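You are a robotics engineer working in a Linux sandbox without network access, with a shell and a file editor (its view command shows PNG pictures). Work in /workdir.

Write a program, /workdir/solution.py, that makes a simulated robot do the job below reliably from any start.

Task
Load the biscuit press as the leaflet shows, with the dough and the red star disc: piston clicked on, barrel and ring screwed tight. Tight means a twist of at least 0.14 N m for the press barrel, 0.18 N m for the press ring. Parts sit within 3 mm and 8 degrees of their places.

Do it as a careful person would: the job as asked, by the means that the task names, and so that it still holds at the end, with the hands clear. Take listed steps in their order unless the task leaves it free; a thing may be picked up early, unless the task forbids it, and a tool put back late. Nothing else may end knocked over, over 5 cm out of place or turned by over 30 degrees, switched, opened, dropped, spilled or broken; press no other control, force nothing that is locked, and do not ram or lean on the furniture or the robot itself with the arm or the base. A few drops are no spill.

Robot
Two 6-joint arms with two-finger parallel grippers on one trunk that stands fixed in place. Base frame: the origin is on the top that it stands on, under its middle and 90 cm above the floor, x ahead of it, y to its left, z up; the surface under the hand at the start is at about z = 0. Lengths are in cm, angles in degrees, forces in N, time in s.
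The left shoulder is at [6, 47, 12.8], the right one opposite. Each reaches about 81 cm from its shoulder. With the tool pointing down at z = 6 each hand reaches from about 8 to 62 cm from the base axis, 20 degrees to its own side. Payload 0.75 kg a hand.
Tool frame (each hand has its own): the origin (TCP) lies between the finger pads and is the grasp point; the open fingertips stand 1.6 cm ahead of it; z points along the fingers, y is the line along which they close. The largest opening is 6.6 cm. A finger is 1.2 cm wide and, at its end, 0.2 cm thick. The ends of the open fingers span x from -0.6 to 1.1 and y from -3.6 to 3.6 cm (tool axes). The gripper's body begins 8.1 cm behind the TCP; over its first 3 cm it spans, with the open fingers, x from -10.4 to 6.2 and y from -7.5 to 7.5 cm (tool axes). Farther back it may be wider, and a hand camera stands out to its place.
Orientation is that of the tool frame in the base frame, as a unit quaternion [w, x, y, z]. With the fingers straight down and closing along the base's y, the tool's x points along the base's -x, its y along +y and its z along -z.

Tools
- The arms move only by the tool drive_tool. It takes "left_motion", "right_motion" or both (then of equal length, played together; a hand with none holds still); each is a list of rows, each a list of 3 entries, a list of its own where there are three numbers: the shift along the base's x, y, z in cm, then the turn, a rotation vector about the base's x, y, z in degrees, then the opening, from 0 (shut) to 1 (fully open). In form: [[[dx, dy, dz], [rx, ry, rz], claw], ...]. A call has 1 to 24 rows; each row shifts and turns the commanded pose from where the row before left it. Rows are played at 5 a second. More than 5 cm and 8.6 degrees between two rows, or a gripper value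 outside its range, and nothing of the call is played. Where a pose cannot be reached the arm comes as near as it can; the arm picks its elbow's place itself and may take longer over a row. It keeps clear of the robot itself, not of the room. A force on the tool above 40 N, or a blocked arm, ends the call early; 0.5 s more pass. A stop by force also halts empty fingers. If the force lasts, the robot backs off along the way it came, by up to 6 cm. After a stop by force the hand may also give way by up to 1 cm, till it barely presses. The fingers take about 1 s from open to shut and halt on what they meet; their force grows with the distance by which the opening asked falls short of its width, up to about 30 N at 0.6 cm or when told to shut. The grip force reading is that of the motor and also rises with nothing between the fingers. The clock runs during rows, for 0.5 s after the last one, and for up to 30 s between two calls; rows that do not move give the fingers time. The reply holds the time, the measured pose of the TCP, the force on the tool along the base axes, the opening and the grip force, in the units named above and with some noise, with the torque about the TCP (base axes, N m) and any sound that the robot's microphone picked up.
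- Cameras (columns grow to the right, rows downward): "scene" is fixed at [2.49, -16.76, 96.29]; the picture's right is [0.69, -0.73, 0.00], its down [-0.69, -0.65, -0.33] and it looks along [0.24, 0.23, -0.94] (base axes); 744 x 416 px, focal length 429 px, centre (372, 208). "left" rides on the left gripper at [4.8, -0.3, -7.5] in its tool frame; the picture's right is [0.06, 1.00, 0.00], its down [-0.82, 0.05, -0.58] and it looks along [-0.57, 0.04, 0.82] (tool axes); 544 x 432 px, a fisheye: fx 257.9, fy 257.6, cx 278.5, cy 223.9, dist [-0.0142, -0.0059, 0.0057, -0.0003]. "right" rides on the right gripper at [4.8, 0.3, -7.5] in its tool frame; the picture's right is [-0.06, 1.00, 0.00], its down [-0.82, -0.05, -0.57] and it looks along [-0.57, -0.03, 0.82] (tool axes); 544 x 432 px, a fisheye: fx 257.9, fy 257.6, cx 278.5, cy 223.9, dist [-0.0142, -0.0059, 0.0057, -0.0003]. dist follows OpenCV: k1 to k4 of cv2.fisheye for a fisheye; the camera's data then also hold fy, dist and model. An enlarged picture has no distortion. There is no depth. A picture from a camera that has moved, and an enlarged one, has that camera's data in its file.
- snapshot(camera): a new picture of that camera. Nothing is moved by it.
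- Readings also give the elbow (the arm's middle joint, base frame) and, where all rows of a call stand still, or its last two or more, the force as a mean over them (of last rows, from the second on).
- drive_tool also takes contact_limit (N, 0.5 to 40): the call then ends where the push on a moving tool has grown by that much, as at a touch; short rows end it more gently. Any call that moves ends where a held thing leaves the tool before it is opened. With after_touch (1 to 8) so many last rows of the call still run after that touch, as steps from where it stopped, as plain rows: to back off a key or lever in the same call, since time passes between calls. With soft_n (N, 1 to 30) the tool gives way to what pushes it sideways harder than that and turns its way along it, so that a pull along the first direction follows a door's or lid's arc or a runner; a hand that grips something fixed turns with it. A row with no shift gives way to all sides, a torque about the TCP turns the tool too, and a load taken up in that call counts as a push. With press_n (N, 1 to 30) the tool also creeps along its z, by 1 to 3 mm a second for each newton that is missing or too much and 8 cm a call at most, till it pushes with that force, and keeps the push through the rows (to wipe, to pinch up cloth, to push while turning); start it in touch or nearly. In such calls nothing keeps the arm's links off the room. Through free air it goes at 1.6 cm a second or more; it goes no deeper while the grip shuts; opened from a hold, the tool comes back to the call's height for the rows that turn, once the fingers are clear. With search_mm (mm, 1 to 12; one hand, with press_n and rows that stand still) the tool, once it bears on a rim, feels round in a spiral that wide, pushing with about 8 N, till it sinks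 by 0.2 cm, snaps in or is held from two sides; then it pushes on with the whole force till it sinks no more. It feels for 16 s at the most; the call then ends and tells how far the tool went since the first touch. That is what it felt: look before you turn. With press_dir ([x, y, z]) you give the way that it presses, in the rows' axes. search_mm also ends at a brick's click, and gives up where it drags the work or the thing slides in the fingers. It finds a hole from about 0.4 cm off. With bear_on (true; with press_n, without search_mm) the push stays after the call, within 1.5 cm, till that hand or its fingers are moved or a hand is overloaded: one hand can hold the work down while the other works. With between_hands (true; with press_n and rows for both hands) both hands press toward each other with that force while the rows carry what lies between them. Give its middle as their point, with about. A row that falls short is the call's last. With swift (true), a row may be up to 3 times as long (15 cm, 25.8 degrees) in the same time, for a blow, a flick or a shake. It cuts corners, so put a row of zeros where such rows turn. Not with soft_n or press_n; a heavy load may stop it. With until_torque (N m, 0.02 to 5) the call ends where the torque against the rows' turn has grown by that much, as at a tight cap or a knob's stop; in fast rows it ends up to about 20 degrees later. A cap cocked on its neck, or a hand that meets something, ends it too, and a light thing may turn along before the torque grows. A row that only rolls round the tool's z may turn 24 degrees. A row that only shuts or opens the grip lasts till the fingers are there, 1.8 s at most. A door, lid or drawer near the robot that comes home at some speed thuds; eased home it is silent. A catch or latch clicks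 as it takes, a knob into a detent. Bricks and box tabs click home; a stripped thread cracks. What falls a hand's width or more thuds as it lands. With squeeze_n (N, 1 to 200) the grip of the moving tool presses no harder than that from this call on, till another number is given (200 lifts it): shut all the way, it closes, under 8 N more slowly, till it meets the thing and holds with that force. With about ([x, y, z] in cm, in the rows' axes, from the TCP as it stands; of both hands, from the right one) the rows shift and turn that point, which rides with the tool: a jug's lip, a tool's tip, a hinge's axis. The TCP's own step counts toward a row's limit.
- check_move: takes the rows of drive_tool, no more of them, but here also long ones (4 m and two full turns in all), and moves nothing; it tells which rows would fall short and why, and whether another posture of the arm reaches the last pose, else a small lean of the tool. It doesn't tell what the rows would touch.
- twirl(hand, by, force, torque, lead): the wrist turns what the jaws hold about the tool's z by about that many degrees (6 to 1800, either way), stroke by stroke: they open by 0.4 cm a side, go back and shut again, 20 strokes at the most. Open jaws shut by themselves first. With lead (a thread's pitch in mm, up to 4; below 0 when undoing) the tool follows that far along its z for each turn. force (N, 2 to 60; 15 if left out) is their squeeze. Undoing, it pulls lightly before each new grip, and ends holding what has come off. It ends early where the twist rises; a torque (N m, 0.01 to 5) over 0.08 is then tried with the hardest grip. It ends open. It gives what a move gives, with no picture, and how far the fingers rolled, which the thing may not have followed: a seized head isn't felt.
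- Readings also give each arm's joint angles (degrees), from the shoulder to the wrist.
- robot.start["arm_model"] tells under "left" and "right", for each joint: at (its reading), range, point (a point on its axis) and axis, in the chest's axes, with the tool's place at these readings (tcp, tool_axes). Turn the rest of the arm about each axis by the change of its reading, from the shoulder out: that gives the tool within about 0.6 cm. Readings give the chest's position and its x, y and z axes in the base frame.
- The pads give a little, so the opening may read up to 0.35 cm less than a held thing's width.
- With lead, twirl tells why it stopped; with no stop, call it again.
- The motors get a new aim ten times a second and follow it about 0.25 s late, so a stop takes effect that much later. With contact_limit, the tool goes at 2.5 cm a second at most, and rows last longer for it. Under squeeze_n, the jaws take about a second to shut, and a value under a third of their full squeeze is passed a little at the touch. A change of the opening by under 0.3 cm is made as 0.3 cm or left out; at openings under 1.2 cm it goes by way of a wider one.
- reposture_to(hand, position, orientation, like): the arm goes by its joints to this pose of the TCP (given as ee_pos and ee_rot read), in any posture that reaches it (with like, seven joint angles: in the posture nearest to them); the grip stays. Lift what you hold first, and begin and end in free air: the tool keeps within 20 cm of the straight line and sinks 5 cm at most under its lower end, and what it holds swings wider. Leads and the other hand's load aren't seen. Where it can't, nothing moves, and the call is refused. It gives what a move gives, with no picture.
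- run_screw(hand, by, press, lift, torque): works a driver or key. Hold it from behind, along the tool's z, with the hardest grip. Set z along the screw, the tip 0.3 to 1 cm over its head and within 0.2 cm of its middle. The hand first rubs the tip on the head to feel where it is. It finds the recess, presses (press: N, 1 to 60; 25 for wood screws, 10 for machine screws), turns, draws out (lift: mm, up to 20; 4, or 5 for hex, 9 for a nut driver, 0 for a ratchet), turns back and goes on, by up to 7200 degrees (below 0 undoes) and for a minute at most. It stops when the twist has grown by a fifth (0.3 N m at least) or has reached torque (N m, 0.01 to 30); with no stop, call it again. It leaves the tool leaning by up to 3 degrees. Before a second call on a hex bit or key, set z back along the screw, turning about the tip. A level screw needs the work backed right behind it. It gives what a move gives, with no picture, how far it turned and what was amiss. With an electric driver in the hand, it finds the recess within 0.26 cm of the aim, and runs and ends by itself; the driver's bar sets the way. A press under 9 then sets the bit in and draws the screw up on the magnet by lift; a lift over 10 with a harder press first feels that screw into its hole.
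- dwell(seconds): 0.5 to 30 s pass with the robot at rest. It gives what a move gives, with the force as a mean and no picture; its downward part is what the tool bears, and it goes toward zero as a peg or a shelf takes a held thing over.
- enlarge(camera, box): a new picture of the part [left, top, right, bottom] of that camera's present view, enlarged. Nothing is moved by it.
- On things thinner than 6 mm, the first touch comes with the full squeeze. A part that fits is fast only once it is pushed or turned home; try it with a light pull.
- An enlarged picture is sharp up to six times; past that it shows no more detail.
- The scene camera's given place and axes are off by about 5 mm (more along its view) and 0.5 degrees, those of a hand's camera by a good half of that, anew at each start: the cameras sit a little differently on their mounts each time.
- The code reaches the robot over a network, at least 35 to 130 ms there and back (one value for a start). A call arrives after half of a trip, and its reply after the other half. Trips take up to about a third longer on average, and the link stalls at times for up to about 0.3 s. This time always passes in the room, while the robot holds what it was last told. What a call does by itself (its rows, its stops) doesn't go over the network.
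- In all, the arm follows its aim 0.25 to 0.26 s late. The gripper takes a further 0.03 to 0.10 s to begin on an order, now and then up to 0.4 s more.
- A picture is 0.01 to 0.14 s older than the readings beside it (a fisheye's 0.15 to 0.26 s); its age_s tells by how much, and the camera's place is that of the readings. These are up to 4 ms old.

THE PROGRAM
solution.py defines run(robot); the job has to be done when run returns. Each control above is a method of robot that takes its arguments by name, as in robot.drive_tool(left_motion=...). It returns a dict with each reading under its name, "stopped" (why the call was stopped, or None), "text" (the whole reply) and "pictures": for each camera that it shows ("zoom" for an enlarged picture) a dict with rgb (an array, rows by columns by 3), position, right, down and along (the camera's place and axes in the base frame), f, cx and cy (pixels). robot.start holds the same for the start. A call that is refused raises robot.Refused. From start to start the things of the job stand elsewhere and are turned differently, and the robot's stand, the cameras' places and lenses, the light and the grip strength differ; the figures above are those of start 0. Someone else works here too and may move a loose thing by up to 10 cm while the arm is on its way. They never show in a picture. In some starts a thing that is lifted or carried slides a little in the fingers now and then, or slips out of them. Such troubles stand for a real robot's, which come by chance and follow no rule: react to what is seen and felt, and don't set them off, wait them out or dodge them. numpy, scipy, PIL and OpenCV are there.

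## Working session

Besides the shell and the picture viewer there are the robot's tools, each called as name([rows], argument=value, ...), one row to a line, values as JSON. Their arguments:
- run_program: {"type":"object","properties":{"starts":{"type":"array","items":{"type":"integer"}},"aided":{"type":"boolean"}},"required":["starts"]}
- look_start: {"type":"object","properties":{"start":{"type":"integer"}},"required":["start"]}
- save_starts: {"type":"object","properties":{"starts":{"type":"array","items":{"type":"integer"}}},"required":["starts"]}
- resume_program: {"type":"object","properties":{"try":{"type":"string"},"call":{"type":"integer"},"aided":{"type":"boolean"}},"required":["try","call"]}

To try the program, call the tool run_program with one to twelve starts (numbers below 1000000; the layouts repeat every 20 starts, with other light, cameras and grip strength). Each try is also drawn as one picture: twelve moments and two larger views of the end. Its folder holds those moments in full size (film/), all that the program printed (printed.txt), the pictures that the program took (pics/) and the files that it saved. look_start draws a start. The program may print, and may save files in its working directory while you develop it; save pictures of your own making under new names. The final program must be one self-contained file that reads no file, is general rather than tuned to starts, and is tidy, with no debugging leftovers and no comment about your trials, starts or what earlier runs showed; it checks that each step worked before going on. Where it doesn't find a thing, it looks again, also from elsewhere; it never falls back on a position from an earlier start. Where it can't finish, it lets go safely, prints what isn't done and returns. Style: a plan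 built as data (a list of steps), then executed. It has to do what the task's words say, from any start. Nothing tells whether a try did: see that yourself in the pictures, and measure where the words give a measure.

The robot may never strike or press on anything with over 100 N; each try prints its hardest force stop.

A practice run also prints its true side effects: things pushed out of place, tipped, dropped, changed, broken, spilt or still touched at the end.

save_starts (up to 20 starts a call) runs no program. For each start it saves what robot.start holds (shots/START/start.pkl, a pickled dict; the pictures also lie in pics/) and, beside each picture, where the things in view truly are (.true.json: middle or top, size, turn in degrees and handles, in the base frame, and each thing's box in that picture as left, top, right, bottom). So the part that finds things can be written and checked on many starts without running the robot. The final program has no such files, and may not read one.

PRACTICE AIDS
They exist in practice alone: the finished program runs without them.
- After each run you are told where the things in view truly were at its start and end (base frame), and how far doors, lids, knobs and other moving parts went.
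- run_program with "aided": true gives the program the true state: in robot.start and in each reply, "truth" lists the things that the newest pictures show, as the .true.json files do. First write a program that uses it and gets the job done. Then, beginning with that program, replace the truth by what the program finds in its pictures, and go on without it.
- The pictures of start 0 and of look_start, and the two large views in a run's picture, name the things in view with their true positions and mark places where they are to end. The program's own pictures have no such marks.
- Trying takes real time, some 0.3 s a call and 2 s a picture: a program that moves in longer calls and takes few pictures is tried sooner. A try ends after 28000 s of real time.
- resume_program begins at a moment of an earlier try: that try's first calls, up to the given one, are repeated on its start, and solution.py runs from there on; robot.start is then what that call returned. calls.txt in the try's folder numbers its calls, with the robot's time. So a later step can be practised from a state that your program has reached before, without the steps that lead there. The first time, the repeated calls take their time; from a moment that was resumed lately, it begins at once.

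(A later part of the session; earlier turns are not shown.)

```bash
cd /workdir && cat src/a_geometry.py; cat exp/dbg.py exp/r1.py
```

```text
from collections import namedtuple
from contextlib import suppress
from itertools import product

import cv2
import numpy as np
from scipy.ndimage import gaussian_filter1d, maximum_filter
from scipy.spatial.transform import Rotation

# Lengths are in cm, angles in degrees, forces in N and twists in N m.

UP = np.array([0.0, 0.0, 1.0])
TOOL_DOWN = np.diag([-1.0, 1.0, -1.0])


class Trouble(Exception):
    """A step did not come out as it should."""


# ---------------------------------------------------------------- geometry

def unit(v):
    return v / np.maximum(np.linalg.norm(v, axis=-1, keepdims=True), 1e-12)


def length(v):
    return float(np.linalg.norm(v))


def turn(vector):
    return cv2.Rodrigues(np.radians(vector))[0]


def turn_vector(matrix):
    return Rotation.from_matrix(matrix).as_rotvec(degrees=True)


def swing(a, b):
    """The shortest turn that takes direction a to direction b, as a vector."""
    normal = np.cross(a, b)
    return unit(normal) * np.degrees(np.arctan2(length(normal), a @ b))


def wrap(angle):
    return (angle + 180.0) % 360.0 - 180.0


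def heading(v):
    return float(np.degrees(np.arctan2(v[1], v[0])))


def circle(radius, z, count):
    a = np.arange(count) * 2 * np.pi / count
    return np.c_[radius * np.cos(a), radius * np.sin(a), np.full(count, z)]


class Pose:
    """A position p and a rotation matrix R."""

    def __init__(self, p, R=None):
        self.p = np.array(p, float)
        self.R = np.eye(3) if R is None else R

    @property
    def axis(self):
        return self.R[:, 2]

    def __mul__(self, other):
        return Pose(self.p + self.R @ other.p, self.R @ other.R)

    def inverse(self):
        return Pose(-self.R.T @ self.p, self.R.T)

    def outward(self, points):
        return self.p + points @ self.R.T

    def inward(self, points):
        return (points - self.p) @ self.R

    def at(self, height):
        return self.p + height * self.axis

    def shifted(self, shift):
        return Pose(self.p + shift, self.R)

    def raised(self, height):
        return Pose(self.p + height * UP, self.R)

    def turned(self, vector, pivot):
        R = turn(vector)
        return Pose(pivot + R @ (self.p - pivot), R @ self.R)

    def twist_to(self, other):
        return np.r_[other.p - self.p, turn_vector(other.R @ self.R.T)]


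def tilt_of(pose):
    return length(swing(pose.axis, UP))


def lies(pose):
    return tilt_of(pose) > 45


def free_turn(pose):
    """About how far a part may be turned from a pose that it is thought to have."""
    return 8.0 if lies(pose) else 3.0


def hand_rotation(yaw, lean=0.0):
    """Fingers down, turned by yaw; lean tips the hand's body towards its camera's side."""
    return turn(yaw * UP) @ TOOL_DOWN @ turn([0.0, -lean, 0.0])


# ------------------------------------------------------------------ shapes

class Round:
    """A turned part, with z along its axis from its foot.

    solids: (inner radius, outer radius, z from, z to); rings: sharp edges (radius, z);
    walls: cylinders (radius, z from, z to) whose silhouettes show.
    """

    def __init__(self, solids, rings, walls):
        self.solids, self.rings, self.walls = solids, rings, walls
        self.height = max(s[3] for s in solids)
        self.radius = max(s[1] for s in solids)
        self.middle = float(np.mean([z for _, z in rings]))
        self.corners = np.vstack([circle(r, z, 12) for r, z in rings])

    def under(self, other, z, centred):
        """This part with another one set on it at height z. That one's edges count only if it is centred."""
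        return Round(self.solids + [(a, b, lo + z, hi + z) for a, b, lo, hi in other.solids],
                     self.rings + [(r, h + z) for r, h in other.rings if centred],
                     self.walls + [(r, lo + z, hi + z) for r, lo, hi in other.walls if centred])

    def top(self, depth):
        """The same part, with only the edges down to that depth."""
        z = self.height - depth
        return Round(self.solids, [(r, h) for r, h in self.rings if h > z],
                     [(r, max(lo, z), hi) for r, lo, hi in self.walls if hi > z])

    def distance(self, points):
        """How near the points (in the part's frame) come to it."""
        r, z = np.hypot(points[:, 0], points[:, 1]), points[:, 2]
        return min(np.maximum(r - outer, np.maximum(lo - z, z - hi)).min() for _, outer, lo, hi in self.solids)

    def outline(self, eye, spacing):
        """Points on the edges that may show from eye, and the edges' directions there."""
        distance, bearing = np.hypot(eye[0], eye[1]), np.arctan2(eye[1], eye[0])
        points, tangents = [], []
        for r, z in self.rings:
            n = int(np.clip(2 * np.pi * r / spacing, 10, 140))
            a = bearing + (np.arange(n) + 0.5) * 2 * np.pi / n
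            points.append(np.c_[r * np.cos(a), r * np.sin(a), np.full(n, z)])
            tangents.append(np.c_[-np.sin(a), np.cos(a), np.zeros(n)])
        for r, lo, hi in self.walls:
            if distance > 1.05 * r:
                n = int(np.clip((hi - lo) * distance / length(eye - lo * UP) / spacing, 1, 60))
                z = lo + (np.arange(n) + 0.5) * (hi - lo) / n
                for a in bearing + np.array([1, -1]) * np.arccos(r / distance):
                    points.append(np.c_[np.full(n, r * np.cos(a)), np.full(n, r * np.sin(a)), z])
                    tangents.append(np.tile(UP, (n, 1)))
        points, tangents = np.vstack(points), np.vstack(tangents)
        shown = ~self.hides(points, eye)
        return points[shown], tangents[shown]

    def hides(self, points, eye, margin=-0.012):
        """Which points the part hides from eye (all in the part's frame)."""
        d = eye - points
        dz = np.where(np.abs(d[:, 2]) < 1e-6, 1e-6, d[:, 2])
        a = (d[:, :2] ** 2).sum(1) + 1e-12
        b = (points[:, :2] * d[:, :2]).sum(1)
        c = (points[:, :2] ** 2).sum(1)
        hidden = np.zeros(len(points), bool)
        for inner, outer, z0, z1 in self.solids:
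            t0, t1 = (z0 - margin - points[:, 2]) / dz, (z1 + margin - points[:, 2]) / dz
            lo, hi = np.maximum(np.minimum(t0, t1), 0), np.minimum(np.maximum(t0, t1), 1)
            nearest, first, last = (a * t * t + 2 * b * t + c for t in (np.clip(-b / a, lo, hi), lo, hi))
            through = np.maximum(first, last) > ((inner - margin) ** 2 if inner else -1)
            hidden |= (lo < hi) & (nearest < (outer + margin) ** 2) & through
        return hidden


class Squashed:
    """A soft part as it is in a grip: narrower along its y, and a little longer."""

    def __init__(self, shape, share):
        self.shape, self.scale = shape, np.array([1.0, share, 1.015])
        self.middle, self.corners = shape.middle, shape.corners

    def outline(self, eye, spacing):
        points, tangents = self.shape.outline(eye / self.scale, spacing)
        return points * self.scale, unit(tangents * self.scale)

    def hides(self, points, eye, margin):
        return self.shape.hides(points / self.scale, eye / self.scale, margin)


class Fingers:
    """The two wedge-shaped fingers at an opening, in the tool frame."""

    TIP, NEAR, FAR, THICK = 1.59, 0.83, -0.17, 0.16
    NEAR_SLOPE, FAR_SLOPE, OUTER_SLOPE, INNER_SLOPE = 0.19, 0.36, 0.46, 0.10
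    middle = TIP

    def __init__(self, opening):
        self.half = opening / 2 - 0.01
        self.corners = np.array([[x, side * (self.half + y), z] for side in (1, -1)
                                 for x, y, z in ((self.NEAR, 0, self.TIP), (1.4, 1.2, -1.4), (-1.2, 0.3, -1.4))])

    def outline(self, eye, spacing):
        points, tangents = [], []
        for side in (1, -1):
            edges = [((self.NEAR, self.half + self.THICK), (self.NEAR_SLOPE, self.OUTER_SLOPE, -1), 3.0),
                     ((self.FAR, self.half), (-self.FAR_SLOPE, self.INNER_SLOPE, -1), 3.0),
                     ((self.FAR, self.half), (1, 0, 0), self.NEAR - self.FAR - 0.1)]
            for corner, way, span in edges:
                mirror = np.array([1, side, 1])
                s = np.arange(0.1, span, spacing)[:, None]
                points.append((np.r_[corner, self.TIP] + s * np.array(way)) * mirror)
                tangents.append(np.tile(unit(np.array(way) * mirror), (len(s), 1)))
        return np.vstack(points), np.vstack(tangents)

    def hides(self, points, eye, margin=0.05):
        hidden = np.zeros(len(points), bool)
        for side in (1, -1):
            normals = np.array([[0, 0, 1], [0, 0, -1], [1, 0, self.NEAR_SLOPE], [-1, 0, self.FAR_SLOPE],
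                                [0, side, self.OUTER_SLOPE], [0, -side, -self.INNER_SLOPE]])
            limits = np.array([0, self.TIP + 6.5, self.NEAR, -self.FAR, self.half + self.THICK, -self.half])
            room = limits + margin - (points - self.TIP * UP) @ normals.T
            rate = (eye - points) @ normals.T
            t = room / np.where(np.abs(rate) < 1e-9, 1e-9, rate)
            hidden |= np.where(rate < 0, t, 0).max(1).clip(0) < np.where(rate >= 0, t, 1).min(1).clip(None, 1)
        return hidden


def hand_points():
    """Points that fill the open hand, in the tool frame."""
    boxes = [(-2.5, 2.5, 7.5, -9.3, -6.5), (2.5, 6.3, 1.5, -9.3, -6.3), (-11, -3, 2.5, -13, -8.1), (-4, 4, 4, -22, -9)]
    boxes += [(-0.6 - 0.36 * d, 1.1 + 0.2 * d, 3.5 + 0.46 * d, 1.6 - d, 1.6 - d) for d in range(8)]
    spans = [[np.linspace(a, b, int((b - a) / 1.6 + 1.99)) for a, b in ((x0, x1), (-y, y), (z0, z1))]
             for x0, x1, y, z0, z1 in boxes]
    return np.vstack([np.stack(np.meshgrid(*span), -1).reshape(-1, 3) for span in spans])


HAND = hand_points()
MAST = Round([(0, 5.0, 0, 4), (0, 2.5, 0, 90)], [(2.5, 90)], [])
SHAPES = {
    "head": Round([(0, 4.3, 0, 1.4), (0, 0.9, 1.4, 3.7), (0, 2.7, 3.7, 5.9), (0, 2.6, 5.8, 6.0),
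                   (0, 2.14, 5.9, 7.05), (0, 1.99, 7.0, 7.2), (0, 0.8, 7.1, 7.38), (0, 0.4, 7.3, 8.6),
                   (0, 0.3, 8.5, 8.7)],
                  [(2.7, 3.7), (2.7, 5.9), (2.6, 6.01), (2.14, 7.05), (1.985, 7.21), (0.8, 7.39),
                   (0.4, 8.6), (0.3, 8.7)],
                  [(2.695, 3.7, 5.9), (2.14, 6.1, 7.05), (0.4, 7.4, 8.6)]),
    "piston": Round([(0, 2.1, 0, 1.66), (0, 1.3, 1.6, 1.8)], [(2.1, 0.01), (2.1, 1.66)], [(2.1, 0, 1.66)]),
    "barrel": Round([(2.2, 2.5, 0, 11.9), (2.26, 2.5, 11.8, 12)],
                    [(2.5, 0), (2.5, 2.0), (2.5, 3.4), (2.5, 12), (2.2, 11.9), (2.26, 12)], [(2.5, 0, 12)]),
    "dough": Round([(0, 2.0, 0.3, 7.5), (0, 1.7, 0, 7.8)],
                   [(2.0, 0.3), (2.0, 7.5), (1.7, 7.8)], [(2.0, 0.3, 7.5)]),
    "disc": Round([(0, 2.48, 0.6, 1.0), (0, 2.1, 0, 0.7)], [(2.48, 1.0), (2.48, 0.6)], [(2.48, 0.6, 1.0)]),
    "ring": Round([(2.55, 2.9, 0, 1.8), (1.8, 2.9, 1.4, 1.8)],
                  [(2.9, 0.02), (2.9, 1.8), (1.805, 1.8), (1.805, 1.4)], [(2.9, 0, 1.8)]),
}




# ======================= development add-on (not in the final build)
import pickle, time, traceback
np.set_printoptions(precision=2,suppress=True,linewidth=200)
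class D: n=0; calls=0; tag=''; cell=None; log=None; stops=None
def note(*a): print(*a); print(*a,file=D.log)
def detail(*a): print(*a,file=D.log)
def overlay(camera,shape,fit,blockers=()):
    im=camera.tones.astype('u1').copy()
    _,px,n,_=shown_edges(camera,shape,fit.pose,blockers,7)
    if len(px):
        o,w=edge_peaks(camera,px,n,4); k=(w*np.exp(-.5*o**2)).max(1)
        for q,kk in zip(px,k): cv2.circle(im,tuple(np.round(q).astype(int)),1,(0,255,0) if kk>.3 else (255,0,255),-1)
    return im
_find_shape=find_shape
def find_shape(camera,shape,guesses,reach,spread,blockers=(),**k):
    fit=_find_shape(camera,shape,guesses,reach,spread,blockers,**k); D.n+=1; guess=guesses[0]
    who=traceback.extract_stack()[-2].name
    if who=='measure': who=traceback.extract_stack()[-3].name.strip('<>')
    cv2.imwrite(f'o{D.n:03d}_{who}.jpg',overlay(camera,shape,fit,blockers)[...,::-1])
    detail(f'   [{D.n}] {who} mid',fit.pose.at(shape.middle),'moved',fit.pose.at(shape.middle)-guess.at(shape.middle),'tilt',np.degrees(fit.pose.axis[:2]),'match %.2f seen %.2f'%(fit.match,fit.seen))
    return fit
class Counter:
    def __init__(s,robot): s.r=robot; s.start=robot.start; s.Refused=robot.Refused
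    def __getattr__(s,k):
        def f(**a):
            D.calls+=1; r=getattr(s.r,k)(**a)
            if k=='drive_tool':
                c=D.cell; c.readings=r
                for arm in c.arms:
                    m=a.get(arm.side+'_motion')
                    if m:
                        st=[f.name for f in traceback.extract_stack() if f.name not in('f','order','play','step','wrapped')]
                        p=arm.pose()
                        detail(f"      {D.calls} {st[-2]}.{st[-1]} {arm.side[0]} n{len(m)} t{r['time']:.0f}",p.p,'lean',np.degrees(-p.axis[:2]),'roll %.0f N %.1f T %.2f w %.2f g %.0f'%(arm.roll(),arm.bearing(),arm.twist(),arm.opening(),arm.reading('grip_force')),*(['foot',(p*arm.grasp).p] if arm.held else []))
                extra=[l for l in r['text'].split('\n') if not l.startswith(('left_','right_','chest','time','truth','stops so far')) and 'joints allow' not in l]
                if extra: (detail if 'torque grew' in extra[0] or 'left the tool' in extra[0] else note)('   TEXT',D.calls,extra)
            if k=='reposture_to': detail('      reposture',D.calls,r[a['hand']+'_joint angles'],r[a['hand']+'_ee_pos'],r['stopped'])
            return r
        return f
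TN={'piston':'press piston','ring':'press ring','barrel':'press barrel','head':'biscuit press head','disc':'star disc','dough':'dough roll'}
def truths(c):
    T={}
    for cam in('scene','left','right'):
        for t in c.robot.snapshot(camera=cam).get('truth',[]): T[t['name']]=t
        if all(n in T for n in TN.values()): break
    return {n:T[t] for n,t in TN.items() if t in T}
def show_truth(c,tag=''):
    if 'truth' in c.robot.start:
        for n,t in truths(c).items(): detail('   TRUTH',tag,n,t['centre'],'yaw',t['yaw'],'tilt',t['tilt'],t['foot_top_z'])
_find_all=Cell.find_all
def find_all(self,but=None):
    miss=self.missing()
    if not miss: return
    try: _find_all(self,but)
    finally:
        if 'truth' in self.robot.start:
            T=truths(self); line=''
            for n in miss:
                if n in T: line+=f" {n}:"+(' err %.1f'%length((self.place(n).at(SHAPES[n].height/2)-T[n]['centre'])[:2]) if n in self.known else ' NOT FOUND')+(f" at {T[n]['centre']} tilt {T[n]['tilt']}" if len(miss)<6 else '')
            (note if len(miss)<6 or self.missing() else detail)('   find'+line)
        elif len(miss)<6: note('   find',*[(n,self.place(n).p.round(1).tolist(),round(tilt_of(self.place(n)))) if n in self.known else (n,None) for n in miss])
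Cell.find_all=find_all
_cand=Survey.candidates
def candidates(self,shape,paints,poses):
    t=time.process_time(); r=_cand(self,shape,paints,poses); detail('   candidates',paints[0],len(poses),'%.1fs'%(time.process_time()-t),[(p.p.round(1).tolist(),p.axis.round(2).tolist()) for p,z in r]); return r
Survey.candidates=candidates
def wrap_method(cls,name,show=lambda r:r,out=note):
    f=getattr(cls,name)
    def wrapped(self,*a,**k):
        r=f(self,*a,**k); out('  ',name,*[x for x in a if isinstance(x,str)],'->',show(r)); return r
    setattr(cls,name,wrapped)
wrap_method(Cell,'stance',lambda r:'cost %.1f yaw %.0f'%r,detail)
wrap_method(Cell,'set_down',lambda r:'ok')
wrap_method(Cell,'withdraw')
wrap_method(Cell,'best_grip',lambda t:'%s yaw %.0f lean %.0f cost %.1f'%(t.arm.side,t.yaw,t.lean,t.cost),detail)
wrap_method(Cell,'sight_on_press',lambda r:'%.2f match %.2f tilt %.1f'%(r[1],r[0].match,tilt_of(r[0].pose)),detail)
wrap_method(Arm,'descend',lambda z:'%.2f'%z,detail)
def checkpoint(c,tag):
    def plain(v):
        if isinstance(v,Pose): return ('POSE',v.p,v.R)
        if isinstance(v,dict): return {k:plain(x) for k,x in v.items()}
        return v
    pickle.dump((D.calls,D.n,c.robot.start,plain({k:v for k,v in c.__dict__.items() if k not in('robot','arms','estimates','tried')}),c.estimates.__dict__,[plain({k:a.__dict__[k] for k in('looked_from','claw','held','grasp')}) for a in c.arms]),open(f'ck_{tag}.pkl','wb'))
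def restore(robot,path):
    def rich(v):
        if isinstance(v,tuple) and v and v[0]=='POSE': return Pose(v[1],v[2])
        if isinstance(v,dict): return {k:rich(x) for k,x in v.items()}
        return v
    D.calls,D.n,start,state,E,arms=pickle.load(open(path,'rb'))
    r=Counter(robot); r.start=start; c=Cell(r); c.__dict__.update(rich(state)); c.estimates.__dict__.update(E)
    for a,d in zip(c.arms,arms): a.__dict__.update(rich(d))
    return c
_tighten=Cell.tighten
def tighten(self,name,**k):
    pos=D.log.tell()
    try: _tighten(self,name,**k)
    finally:
        import re
        L=open('detail.txt').read()[pos:].split('\n'); R=[re.search(r'N (\S+) T (\S+)',l) for l in L if 'tighten.bear' in l]
        if R: note('   tighten',name,'free %.2f n %d'%(self.free_twist[name],len(R)),'N',R[-1][1],'T',*[l.split()[-1] for l in L if 'steady_twist' in l][-4:])
Cell.tighten=tighten
wrap_method(Arm,'steady_twist',lambda z:'%.3f'%z,detail)
PLAN[:]=[(getattr(Cell,p[0].__name__),)+tuple(p[1:]) for p in PLAN]
RESUME=None
def run(robot):
    D.log=open('detail.txt','w',buffering=1)
    first=0
    if RESUME: c=restore(robot,RESUME[0]); first=RESUME[1]
    else: c=Cell(Counter(robot))
    D.cell=c
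    if RESUME and len(RESUME)>2: RESUME[2](c)
    for k,(step,name) in enumerate(PLAN):
        if k<first: continue
        for attempt in range(ATTEMPTS):
            try:
                if attempt: c.recover()
                checkpoint(c,f'{k}_{attempt}'); detail(f'STEP {k}_{attempt} {step.__name__} {name} call {D.calls} t {c.readings["time"]}')
                step(c,name); break
            except Trouble as e:
                note('TROUBLE',step.__name__,name,str(e)[:90],'call',D.calls); detail(''.join(traceback.format_tb(e.__traceback__)[1:]).replace('\n    ',' | ')); show_truth(c)
                if 'not to be seen' in str(e) and attempt>1: return
        else: note('GAVE UP'); return
        show_truth(c)
    note('DONE',c.readings['time'],D.calls)
```

```bash
cd /workdir && cat seg.sh; ls runs | tail -15; grep -n "STEP" runs/035_start1001/detail.txt | head -20
```

```text
#!/bin/bash
# seg.sh rundir from to  : detail lines between two calls
awk -v a=$2 -v b=$3 '{ if ($1 ~ /^[0-9]+$/) n=$1; if (n>=a && n<=b) print }' /workdir/runs/$1/detail.txt | grep -v "TRUTH\|descend ->" | sed 's/  */ /g; s/\[ /[/g; s/ \]/]/g' | cut -c1-${4:-170}
034_start1001
034_start1005
034_start1007
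035_start1001
035_start1007
035_start1020
035_start1021
035_start1022
035_start1023
035_start1024
035_start1025
035_start1026
035_start1027
035_start1029
035_start1037
1:STEP 0_0 calibrate cameras call 0 t 0.0
14:STEP 1_0 stand head call 7 t 8.1
112:STEP 2_0 put_on piston call 86 t 82.6
330:STEP 3_0 click piston call 275 t 241.3
377:STEP 4_0 stand head call 312 t 278.6
384:STEP 5_0 put_on barrel call 313 t 278.6
459:STEP 6_0 screw barrel call 375 t 339.8
595:STEP 7_0 tighten barrel call 494 t 493.6
651:STEP 8_0 put_on dough call 543 t 546.7
739:STEP 9_0 put_on disc call 617 t 619.8
806:STEP 10_0 put_on ring call 671 t 668.5
873:STEP 11_0 screw ring call 725 t 721.3
1003:STEP 12_0 hold_and_tighten ring call 838 t 869.4
1063:STEP 13_0 clear_away hands call 890 t 931.5
```

```bash
cd /workdir && cat src/b_vision.py src/b_zdetect.py
```

```text
# ------------------------------------------------------------------ vision

class Camera:
    """A lens (pinhole or fisheye) at a pose."""

    def __init__(self, picture, pose=None):
        u, _, v = np.linalg.svd(np.column_stack([picture["right"], picture["down"], picture["along"]]))
        self.pose = pose or Pose(picture["position"], u @ v)
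        self.f = np.array([picture["f"], picture.get("fy", picture["f"])])
        self.centre = np.array([picture["cx"], picture["cy"]]) - 0.5
        self.dist = picture["dist"] if picture.get("model") == "fisheye" else None
        self.rgb = picture["rgb"]
        self.size = np.array(self.rgb.shape[1::-1])
        self.tones = np.sqrt(self.rgb * np.float32(255))

    def pixels(self, points):
        q = self.pose.inward(points)
        if self.dist is None:
            return q[..., :2] / np.maximum(q[..., 2:], 1e-3) * self.f + self.centre
        r = np.maximum(np.hypot(q[..., 0], q[..., 1]), 1e-9)
        angle = np.arctan2(r, q[..., 2])
        bent = angle * np.polyval(np.r_[self.dist[::-1], 1.0], angle ** 2)
        return q[..., :2] * (bent / r)[..., None] * self.f + self.centre

    def inside(self, pixels, border=3):
        ok = ((pixels > border) & (pixels < self.size - 1 - border)).all(-1)
        if self.dist is not None:
            ok &= np.linalg.norm(pixels - self.centre, axis=-1) < 1.03 * self.f[0]
        return ok

    def sample(self, image, pixels):
        x, y = (np.float32(pixels[..., k]) for k in (0, 1))
        return cv2.remap(image, x, y, cv2.INTER_LINEAR, borderMode=cv2.BORDER_REPLICATE)


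# match: how well the edges that should show do show; seen: their share of all the edges that face the camera.
Fit = namedtuple("Fit", "pose match seen covariance")
GOOD_MATCH, CLEAR_MATCH = 0.45, 0.65


def shown_edges(camera, shape, pose, blockers, gap):
    """Edge points of a shape that show in the picture, their pixels and the edge normals there."""
    eye = camera.pose.p
    spacing = gap * length(pose.at(shape.middle) - eye) / camera.f[0]
    points, tangents = shape.outline(pose.inward(eye), spacing)
    points, tangents = pose.outward(points), tangents @ pose.R.T
    shown = camera.inside(camera.pixels(points))
    for other, place in blockers:
        shown &= ~other.hides(place.inward(points), place.inward(eye), 0.04)
    pixels = camera.pixels(points[shown])
    along = unit(camera.pixels(points[shown] + 1e-3 * tangents[shown]) - pixels)
    return points[shown], pixels, along[:, ::-1] * [1, -1], float(shown.mean())


def edge_peaks(camera, pixels, normals, reach):
    """The colour steps across each edge point: their offsets in pixels and their weights."""
    s = np.arange(-reach - 3, reach + 3.01, 0.5)
    along = normals[:, ::-1] * [-1, 1]
    profile = sum(camera.sample(camera.tones, (pixels + k * along)[:, None] + s[:, None] * normals[:, None])
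                  for k in (-1.5, 0, 1.5)) / 3
    slope = 2 * np.linalg.norm(gaussian_filter1d(profile, 1.6, axis=1, order=1), axis=2)
    before, here, after = slope[:, :-2], slope[:, 1:-1], slope[:, 2:]
    strength = np.where((here > before) & (here >= after) & (np.abs(s[1:-1]) < reach), here, 0)
    offset = s[1:-1] + 0.25 * (before - after) / np.minimum(before - 2 * here + after, -1e-6)
    best = np.argsort(-strength, axis=1)[:, :6]
    strength = np.take_along_axis(strength, best, 1)
    return np.where(strength > 0, np.take_along_axis(offset, best, 1), 0), strength ** 2 / (strength ** 2 + 25)


def fit_edges(camera, shape, guess, spread, blockers=(), widths=(8, 5, 3, 1.5, 1, 1)):
    """Moves a shape from its guessed pose till its edges lie on the picture's.

    spread: how far it may be off in its three shifts and three turns.
    """
    stiffness = np.diag(np.asarray(spread, float) ** -2)
    pose, total = guess, np.zeros(6)
    for width in widths:
        points, pixels, normals, seen = shown_edges(camera, shape, pose, blockers, max(5, width))
        if len(points) < 12:
            return Fit(guess, 0.0, 0.0, np.linalg.inv(stiffness))
        pivot = pose.at(shape.middle)
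        moves = list(np.eye(3)) + [np.radians(np.cross(e, points - pivot)) for e in np.eye(3)]
        rates = np.stack([((camera.pixels(points + 1e-3 * m) - pixels) * normals).sum(1) * 1e3 for m in moves], 1)
        offsets, weights = edge_peaks(camera, pixels, normals, int(2.5 * width + 2))
        step = np.zeros(6)
        for _ in range(8):
            errors = offsets - (rates @ step)[:, None]
            votes = weights * np.exp(-0.5 * (errors / width) ** 2)
            support = votes.sum(1)
            trust = support / (support + 0.3) / (2 * width) ** 2
            information = rates.T @ (rates * trust[:, None]) + stiffness
            pull = rates.T @ (trust * (votes * errors).sum(1) / (support + 1e-9))
            step += np.linalg.solve(information, pull - stiffness @ (total + step))
        total += step
        pose = pose.turned(step[3:], pivot).shifted(step[:3])
    return Fit(pose, float(votes.max(1).mean()) * min(1.0, 4 * seen), seen, np.linalg.inv(information))


def edge_tensor(tones):
    gy, gx = np.gradient(cv2.GaussianBlur(tones, (0, 0), 0.8), axis=(0, 1))
    return np.stack([(gx * gx).sum(2), (gx * gy).sum(2), (gy * gy).sum(2)], -1)


def edge_agreement(tensor, normals):
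    """Near 1 where the picture has a clear edge across these normals, near 0 elsewhere."""
    nx, ny = normals[..., 0], normals[..., 1]
    across = tensor[..., 0] * nx * nx + 2 * tensor[..., 1] * nx * ny + tensor[..., 2] * ny * ny
    return (across / (tensor[..., 0] + tensor[..., 2] + 16)) ** 2


def likely_shifts(camera, shape, guess, blockers, reach, count):
    """Shifts across the view, within reach, at which the shape's edges meet many of the picture's."""
    scale = length(guess.at(shape.middle) - camera.pose.p) / camera.f[0]
    coarse = max(1.0, 0.1 / scale)
    _, pixels, normals, _ = shown_edges(camera, shape, guess, blockers, 2 * coarse)
    if len(pixels) < 12:
        return [np.zeros(3)]
    tensor = edge_tensor(cv2.resize(camera.tones, None, fx=1 / coarse, fy=1 / coarse, interpolation=cv2.INTER_AREA))
    n = int(reach / scale / coarse) + 1
    tensor = np.pad(tensor, ((n + 1, n + 1), (n + 1, n + 1), (0, 0)))
    score = sum(edge_agreement(tensor[v:v + 2 * n + 1, u:u + 2 * n + 1], normal)
                for (u, v), normal in zip(np.round((pixels + 0.5) / coarse + 0.5).astype(int), normals))
    score = cv2.GaussianBlur(score, (0, 0), 0.8)
    rows, columns = np.nonzero(score == maximum_filter(score, 5))
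    order = np.argsort(-score[rows, columns])[:count]
    anchor = guess.at(shape.middle)
    rates = np.stack([(camera.pixels(anchor + 1e-3 * e) - camera.pixels(anchor)) * 1e3 for e in np.eye(3)], 1)
    return [np.linalg.pinv(rates) @ (np.array([columns[k] - n, rows[k] - n]) * coarse) for k in order]


def find_shape(camera, shape, guesses, reach, spread, blockers=(), enough=CLEAR_MATCH):
    """The best fit of a shape within reach of guessed poses. The first is favoured, and may be good enough alone."""
    best = []
    for guess in guesses:
        starts = [np.zeros(3)] + likely_shifts(camera, shape, guess, blockers, reach, 2)
        fits = [fit_edges(camera, shape, guess.shifted(s), spread, blockers, widths)
                for s in starts for widths in ((12, 8, 5, 3, 1.5, 1, 1), (4, 3, 2, 1, 1))]
        best.append(max(fits, key=lambda fit: fit.match * min(1.0, 0.7 + fit.seen)))
        if best[0].match > enough:
            break
    return max(best, key=lambda fit: fit.match * min(1.0, 0.7 + fit.seen) + 0.05 * (fit is best[0]))


# Colours by their lowest and highest brightness, green and blue; all against the table's grey and the last two
# against red.
COLOURS = {
    "red": ([0.6, 0.0, 0.0], [9.0, 0.62, 0.62]),
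    "tan": ([0.6, 0.75, 0.48], [9.0, 1.02, 0.89]),
    "pale": ([0.85, 0.88, 0.88], [9.0, 1.2, 1.35]),
    "dark": ([0.0, 0.0, 0.0], [0.82, 9.0, 9.0]),
}
# Where each part shows its colours: (colour, radius, z).
PAINTS = {
    "head": [("dark", 3.6, 1.4), ("pale", 1.4, 7.2)],
    "piston": [("pale", 0.3, 1.8), ("pale", 1.4, 1.8)],
    "barrel": [("dark", 1.2, 12.0), ("pale", 2.38, 12.0)],
    "dough": [("tan", 1.0, 7.8), ("tan", 2.0, 6.0)],
    "disc": [("red", 2.0, 1.0)],
    "ring": [("dark", 2.35, 1.8)],
}
# The same for the tall parts, where they have fallen over.
SIDE_PAINTS = {"barrel": [("red", 2.5, 2.7)], "dough": [("tan", 2.0, 1.2), ("tan", 2.0, 6.6)]}


TABLE = np.array([[x, y, 0.0] for x in range(6, 54, 4) for y in range(-44, 45, 4)])


class Survey:
    """A wide picture of the table, made ready for seeking parts in it."""

    STEPS = np.array([[x, y, 0.0] for x in np.arange(-2, 2, 0.2) for y in np.arange(-2, 2, 0.2)])
    STRIDES = np.array([[x, y, 0.0] for x in np.arange(-1.7, 2, 0.67) for y in np.arange(-1.7, 2, 0.67)])

    def __init__(self, camera, blockers):
        self.camera, self.blockers = camera, blockers
        rgb = np.float32(camera.rgb)
        pixels = camera.pixels(TABLE)
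        self.in_view = TABLE[camera.inside(pixels)]
        table = camera.sample(rgb, pixels[camera.inside(pixels)][None])[0]
        level = table.max(1)
        rgb /= np.median(table[(np.ptp(table, axis=1) < 0.3 * level) & (level > 0.4 * np.percentile(level, 80))], 0)
        features = np.dstack([rgb.max(2), rgb[..., 1:] / (rgb[..., :1] + 1e-3)])
        self.colours = {name: np.float32(((features >= low) & (features <= high)).all(2))
                        for name, (low, high) in COLOURS.items()}
        self.tensor = edge_tensor(camera.tones)

    def painted(self, shape, paints, pose, shifts):
        """How well the part's colours show, at each of these shifts from a pose."""
        score = np.ones(len(shifts))
        for colour, radius, z in paints:
            points = circle(radius, z, 16)
            points = pose.outward(points[~shape.hides(points, pose.inward(self.camera.pose.p))])
            if len(points):
                pixels = self.camera.pixels(points + shifts[:, None])
                score *= np.minimum(1.0, 0.1 + 1.3 * self.camera.sample(self.colours[colour], pixels).mean(1))
        return score

    def candidates(self, shape, paints, poses):
        """The two likeliest sightings of a part near any of these poses: (the pose seen, the height assumed)."""
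        peaks = []
        for pose in poses:
            if self.painted(shape, paints, pose, self.STRIDES).max() < 0.15:
                continue
            upper = shape if lies(pose) else shape.top(5.1)
            points, _, normals, seen = shown_edges(self.camera, upper, pose, self.blockers, 4)
            if seen > 0.5:
                pixels = self.camera.pixels(points + self.STEPS[:, None])
                score = edge_agreement(self.camera.sample(self.tensor, pixels), normals).mean(1)
                score *= self.painted(shape, paints, pose, self.STEPS)
                peaks.append((score.max(), pose.shifted(self.STEPS[score.argmax()])))
        found = []
        for _, guess in sorted(peaks, key=lambda peak: -peak[0])[:8]:
            spread = [0.5, 0.5, 0.3] + [free_turn(guess)] * 3
            fit = fit_edges(self.camera, shape, guess, spread, self.blockers, (3, 2, 1, 1))
            found.append((fit.match * self.painted(shape, paints, fit.pose, np.zeros((1, 3)))[0], fit.pose, guess.p[2]))
        return [candidate[1:] for candidate in sorted(found, key=lambda c: -c[0])[:2] if candidate[0] > 0.4]
```

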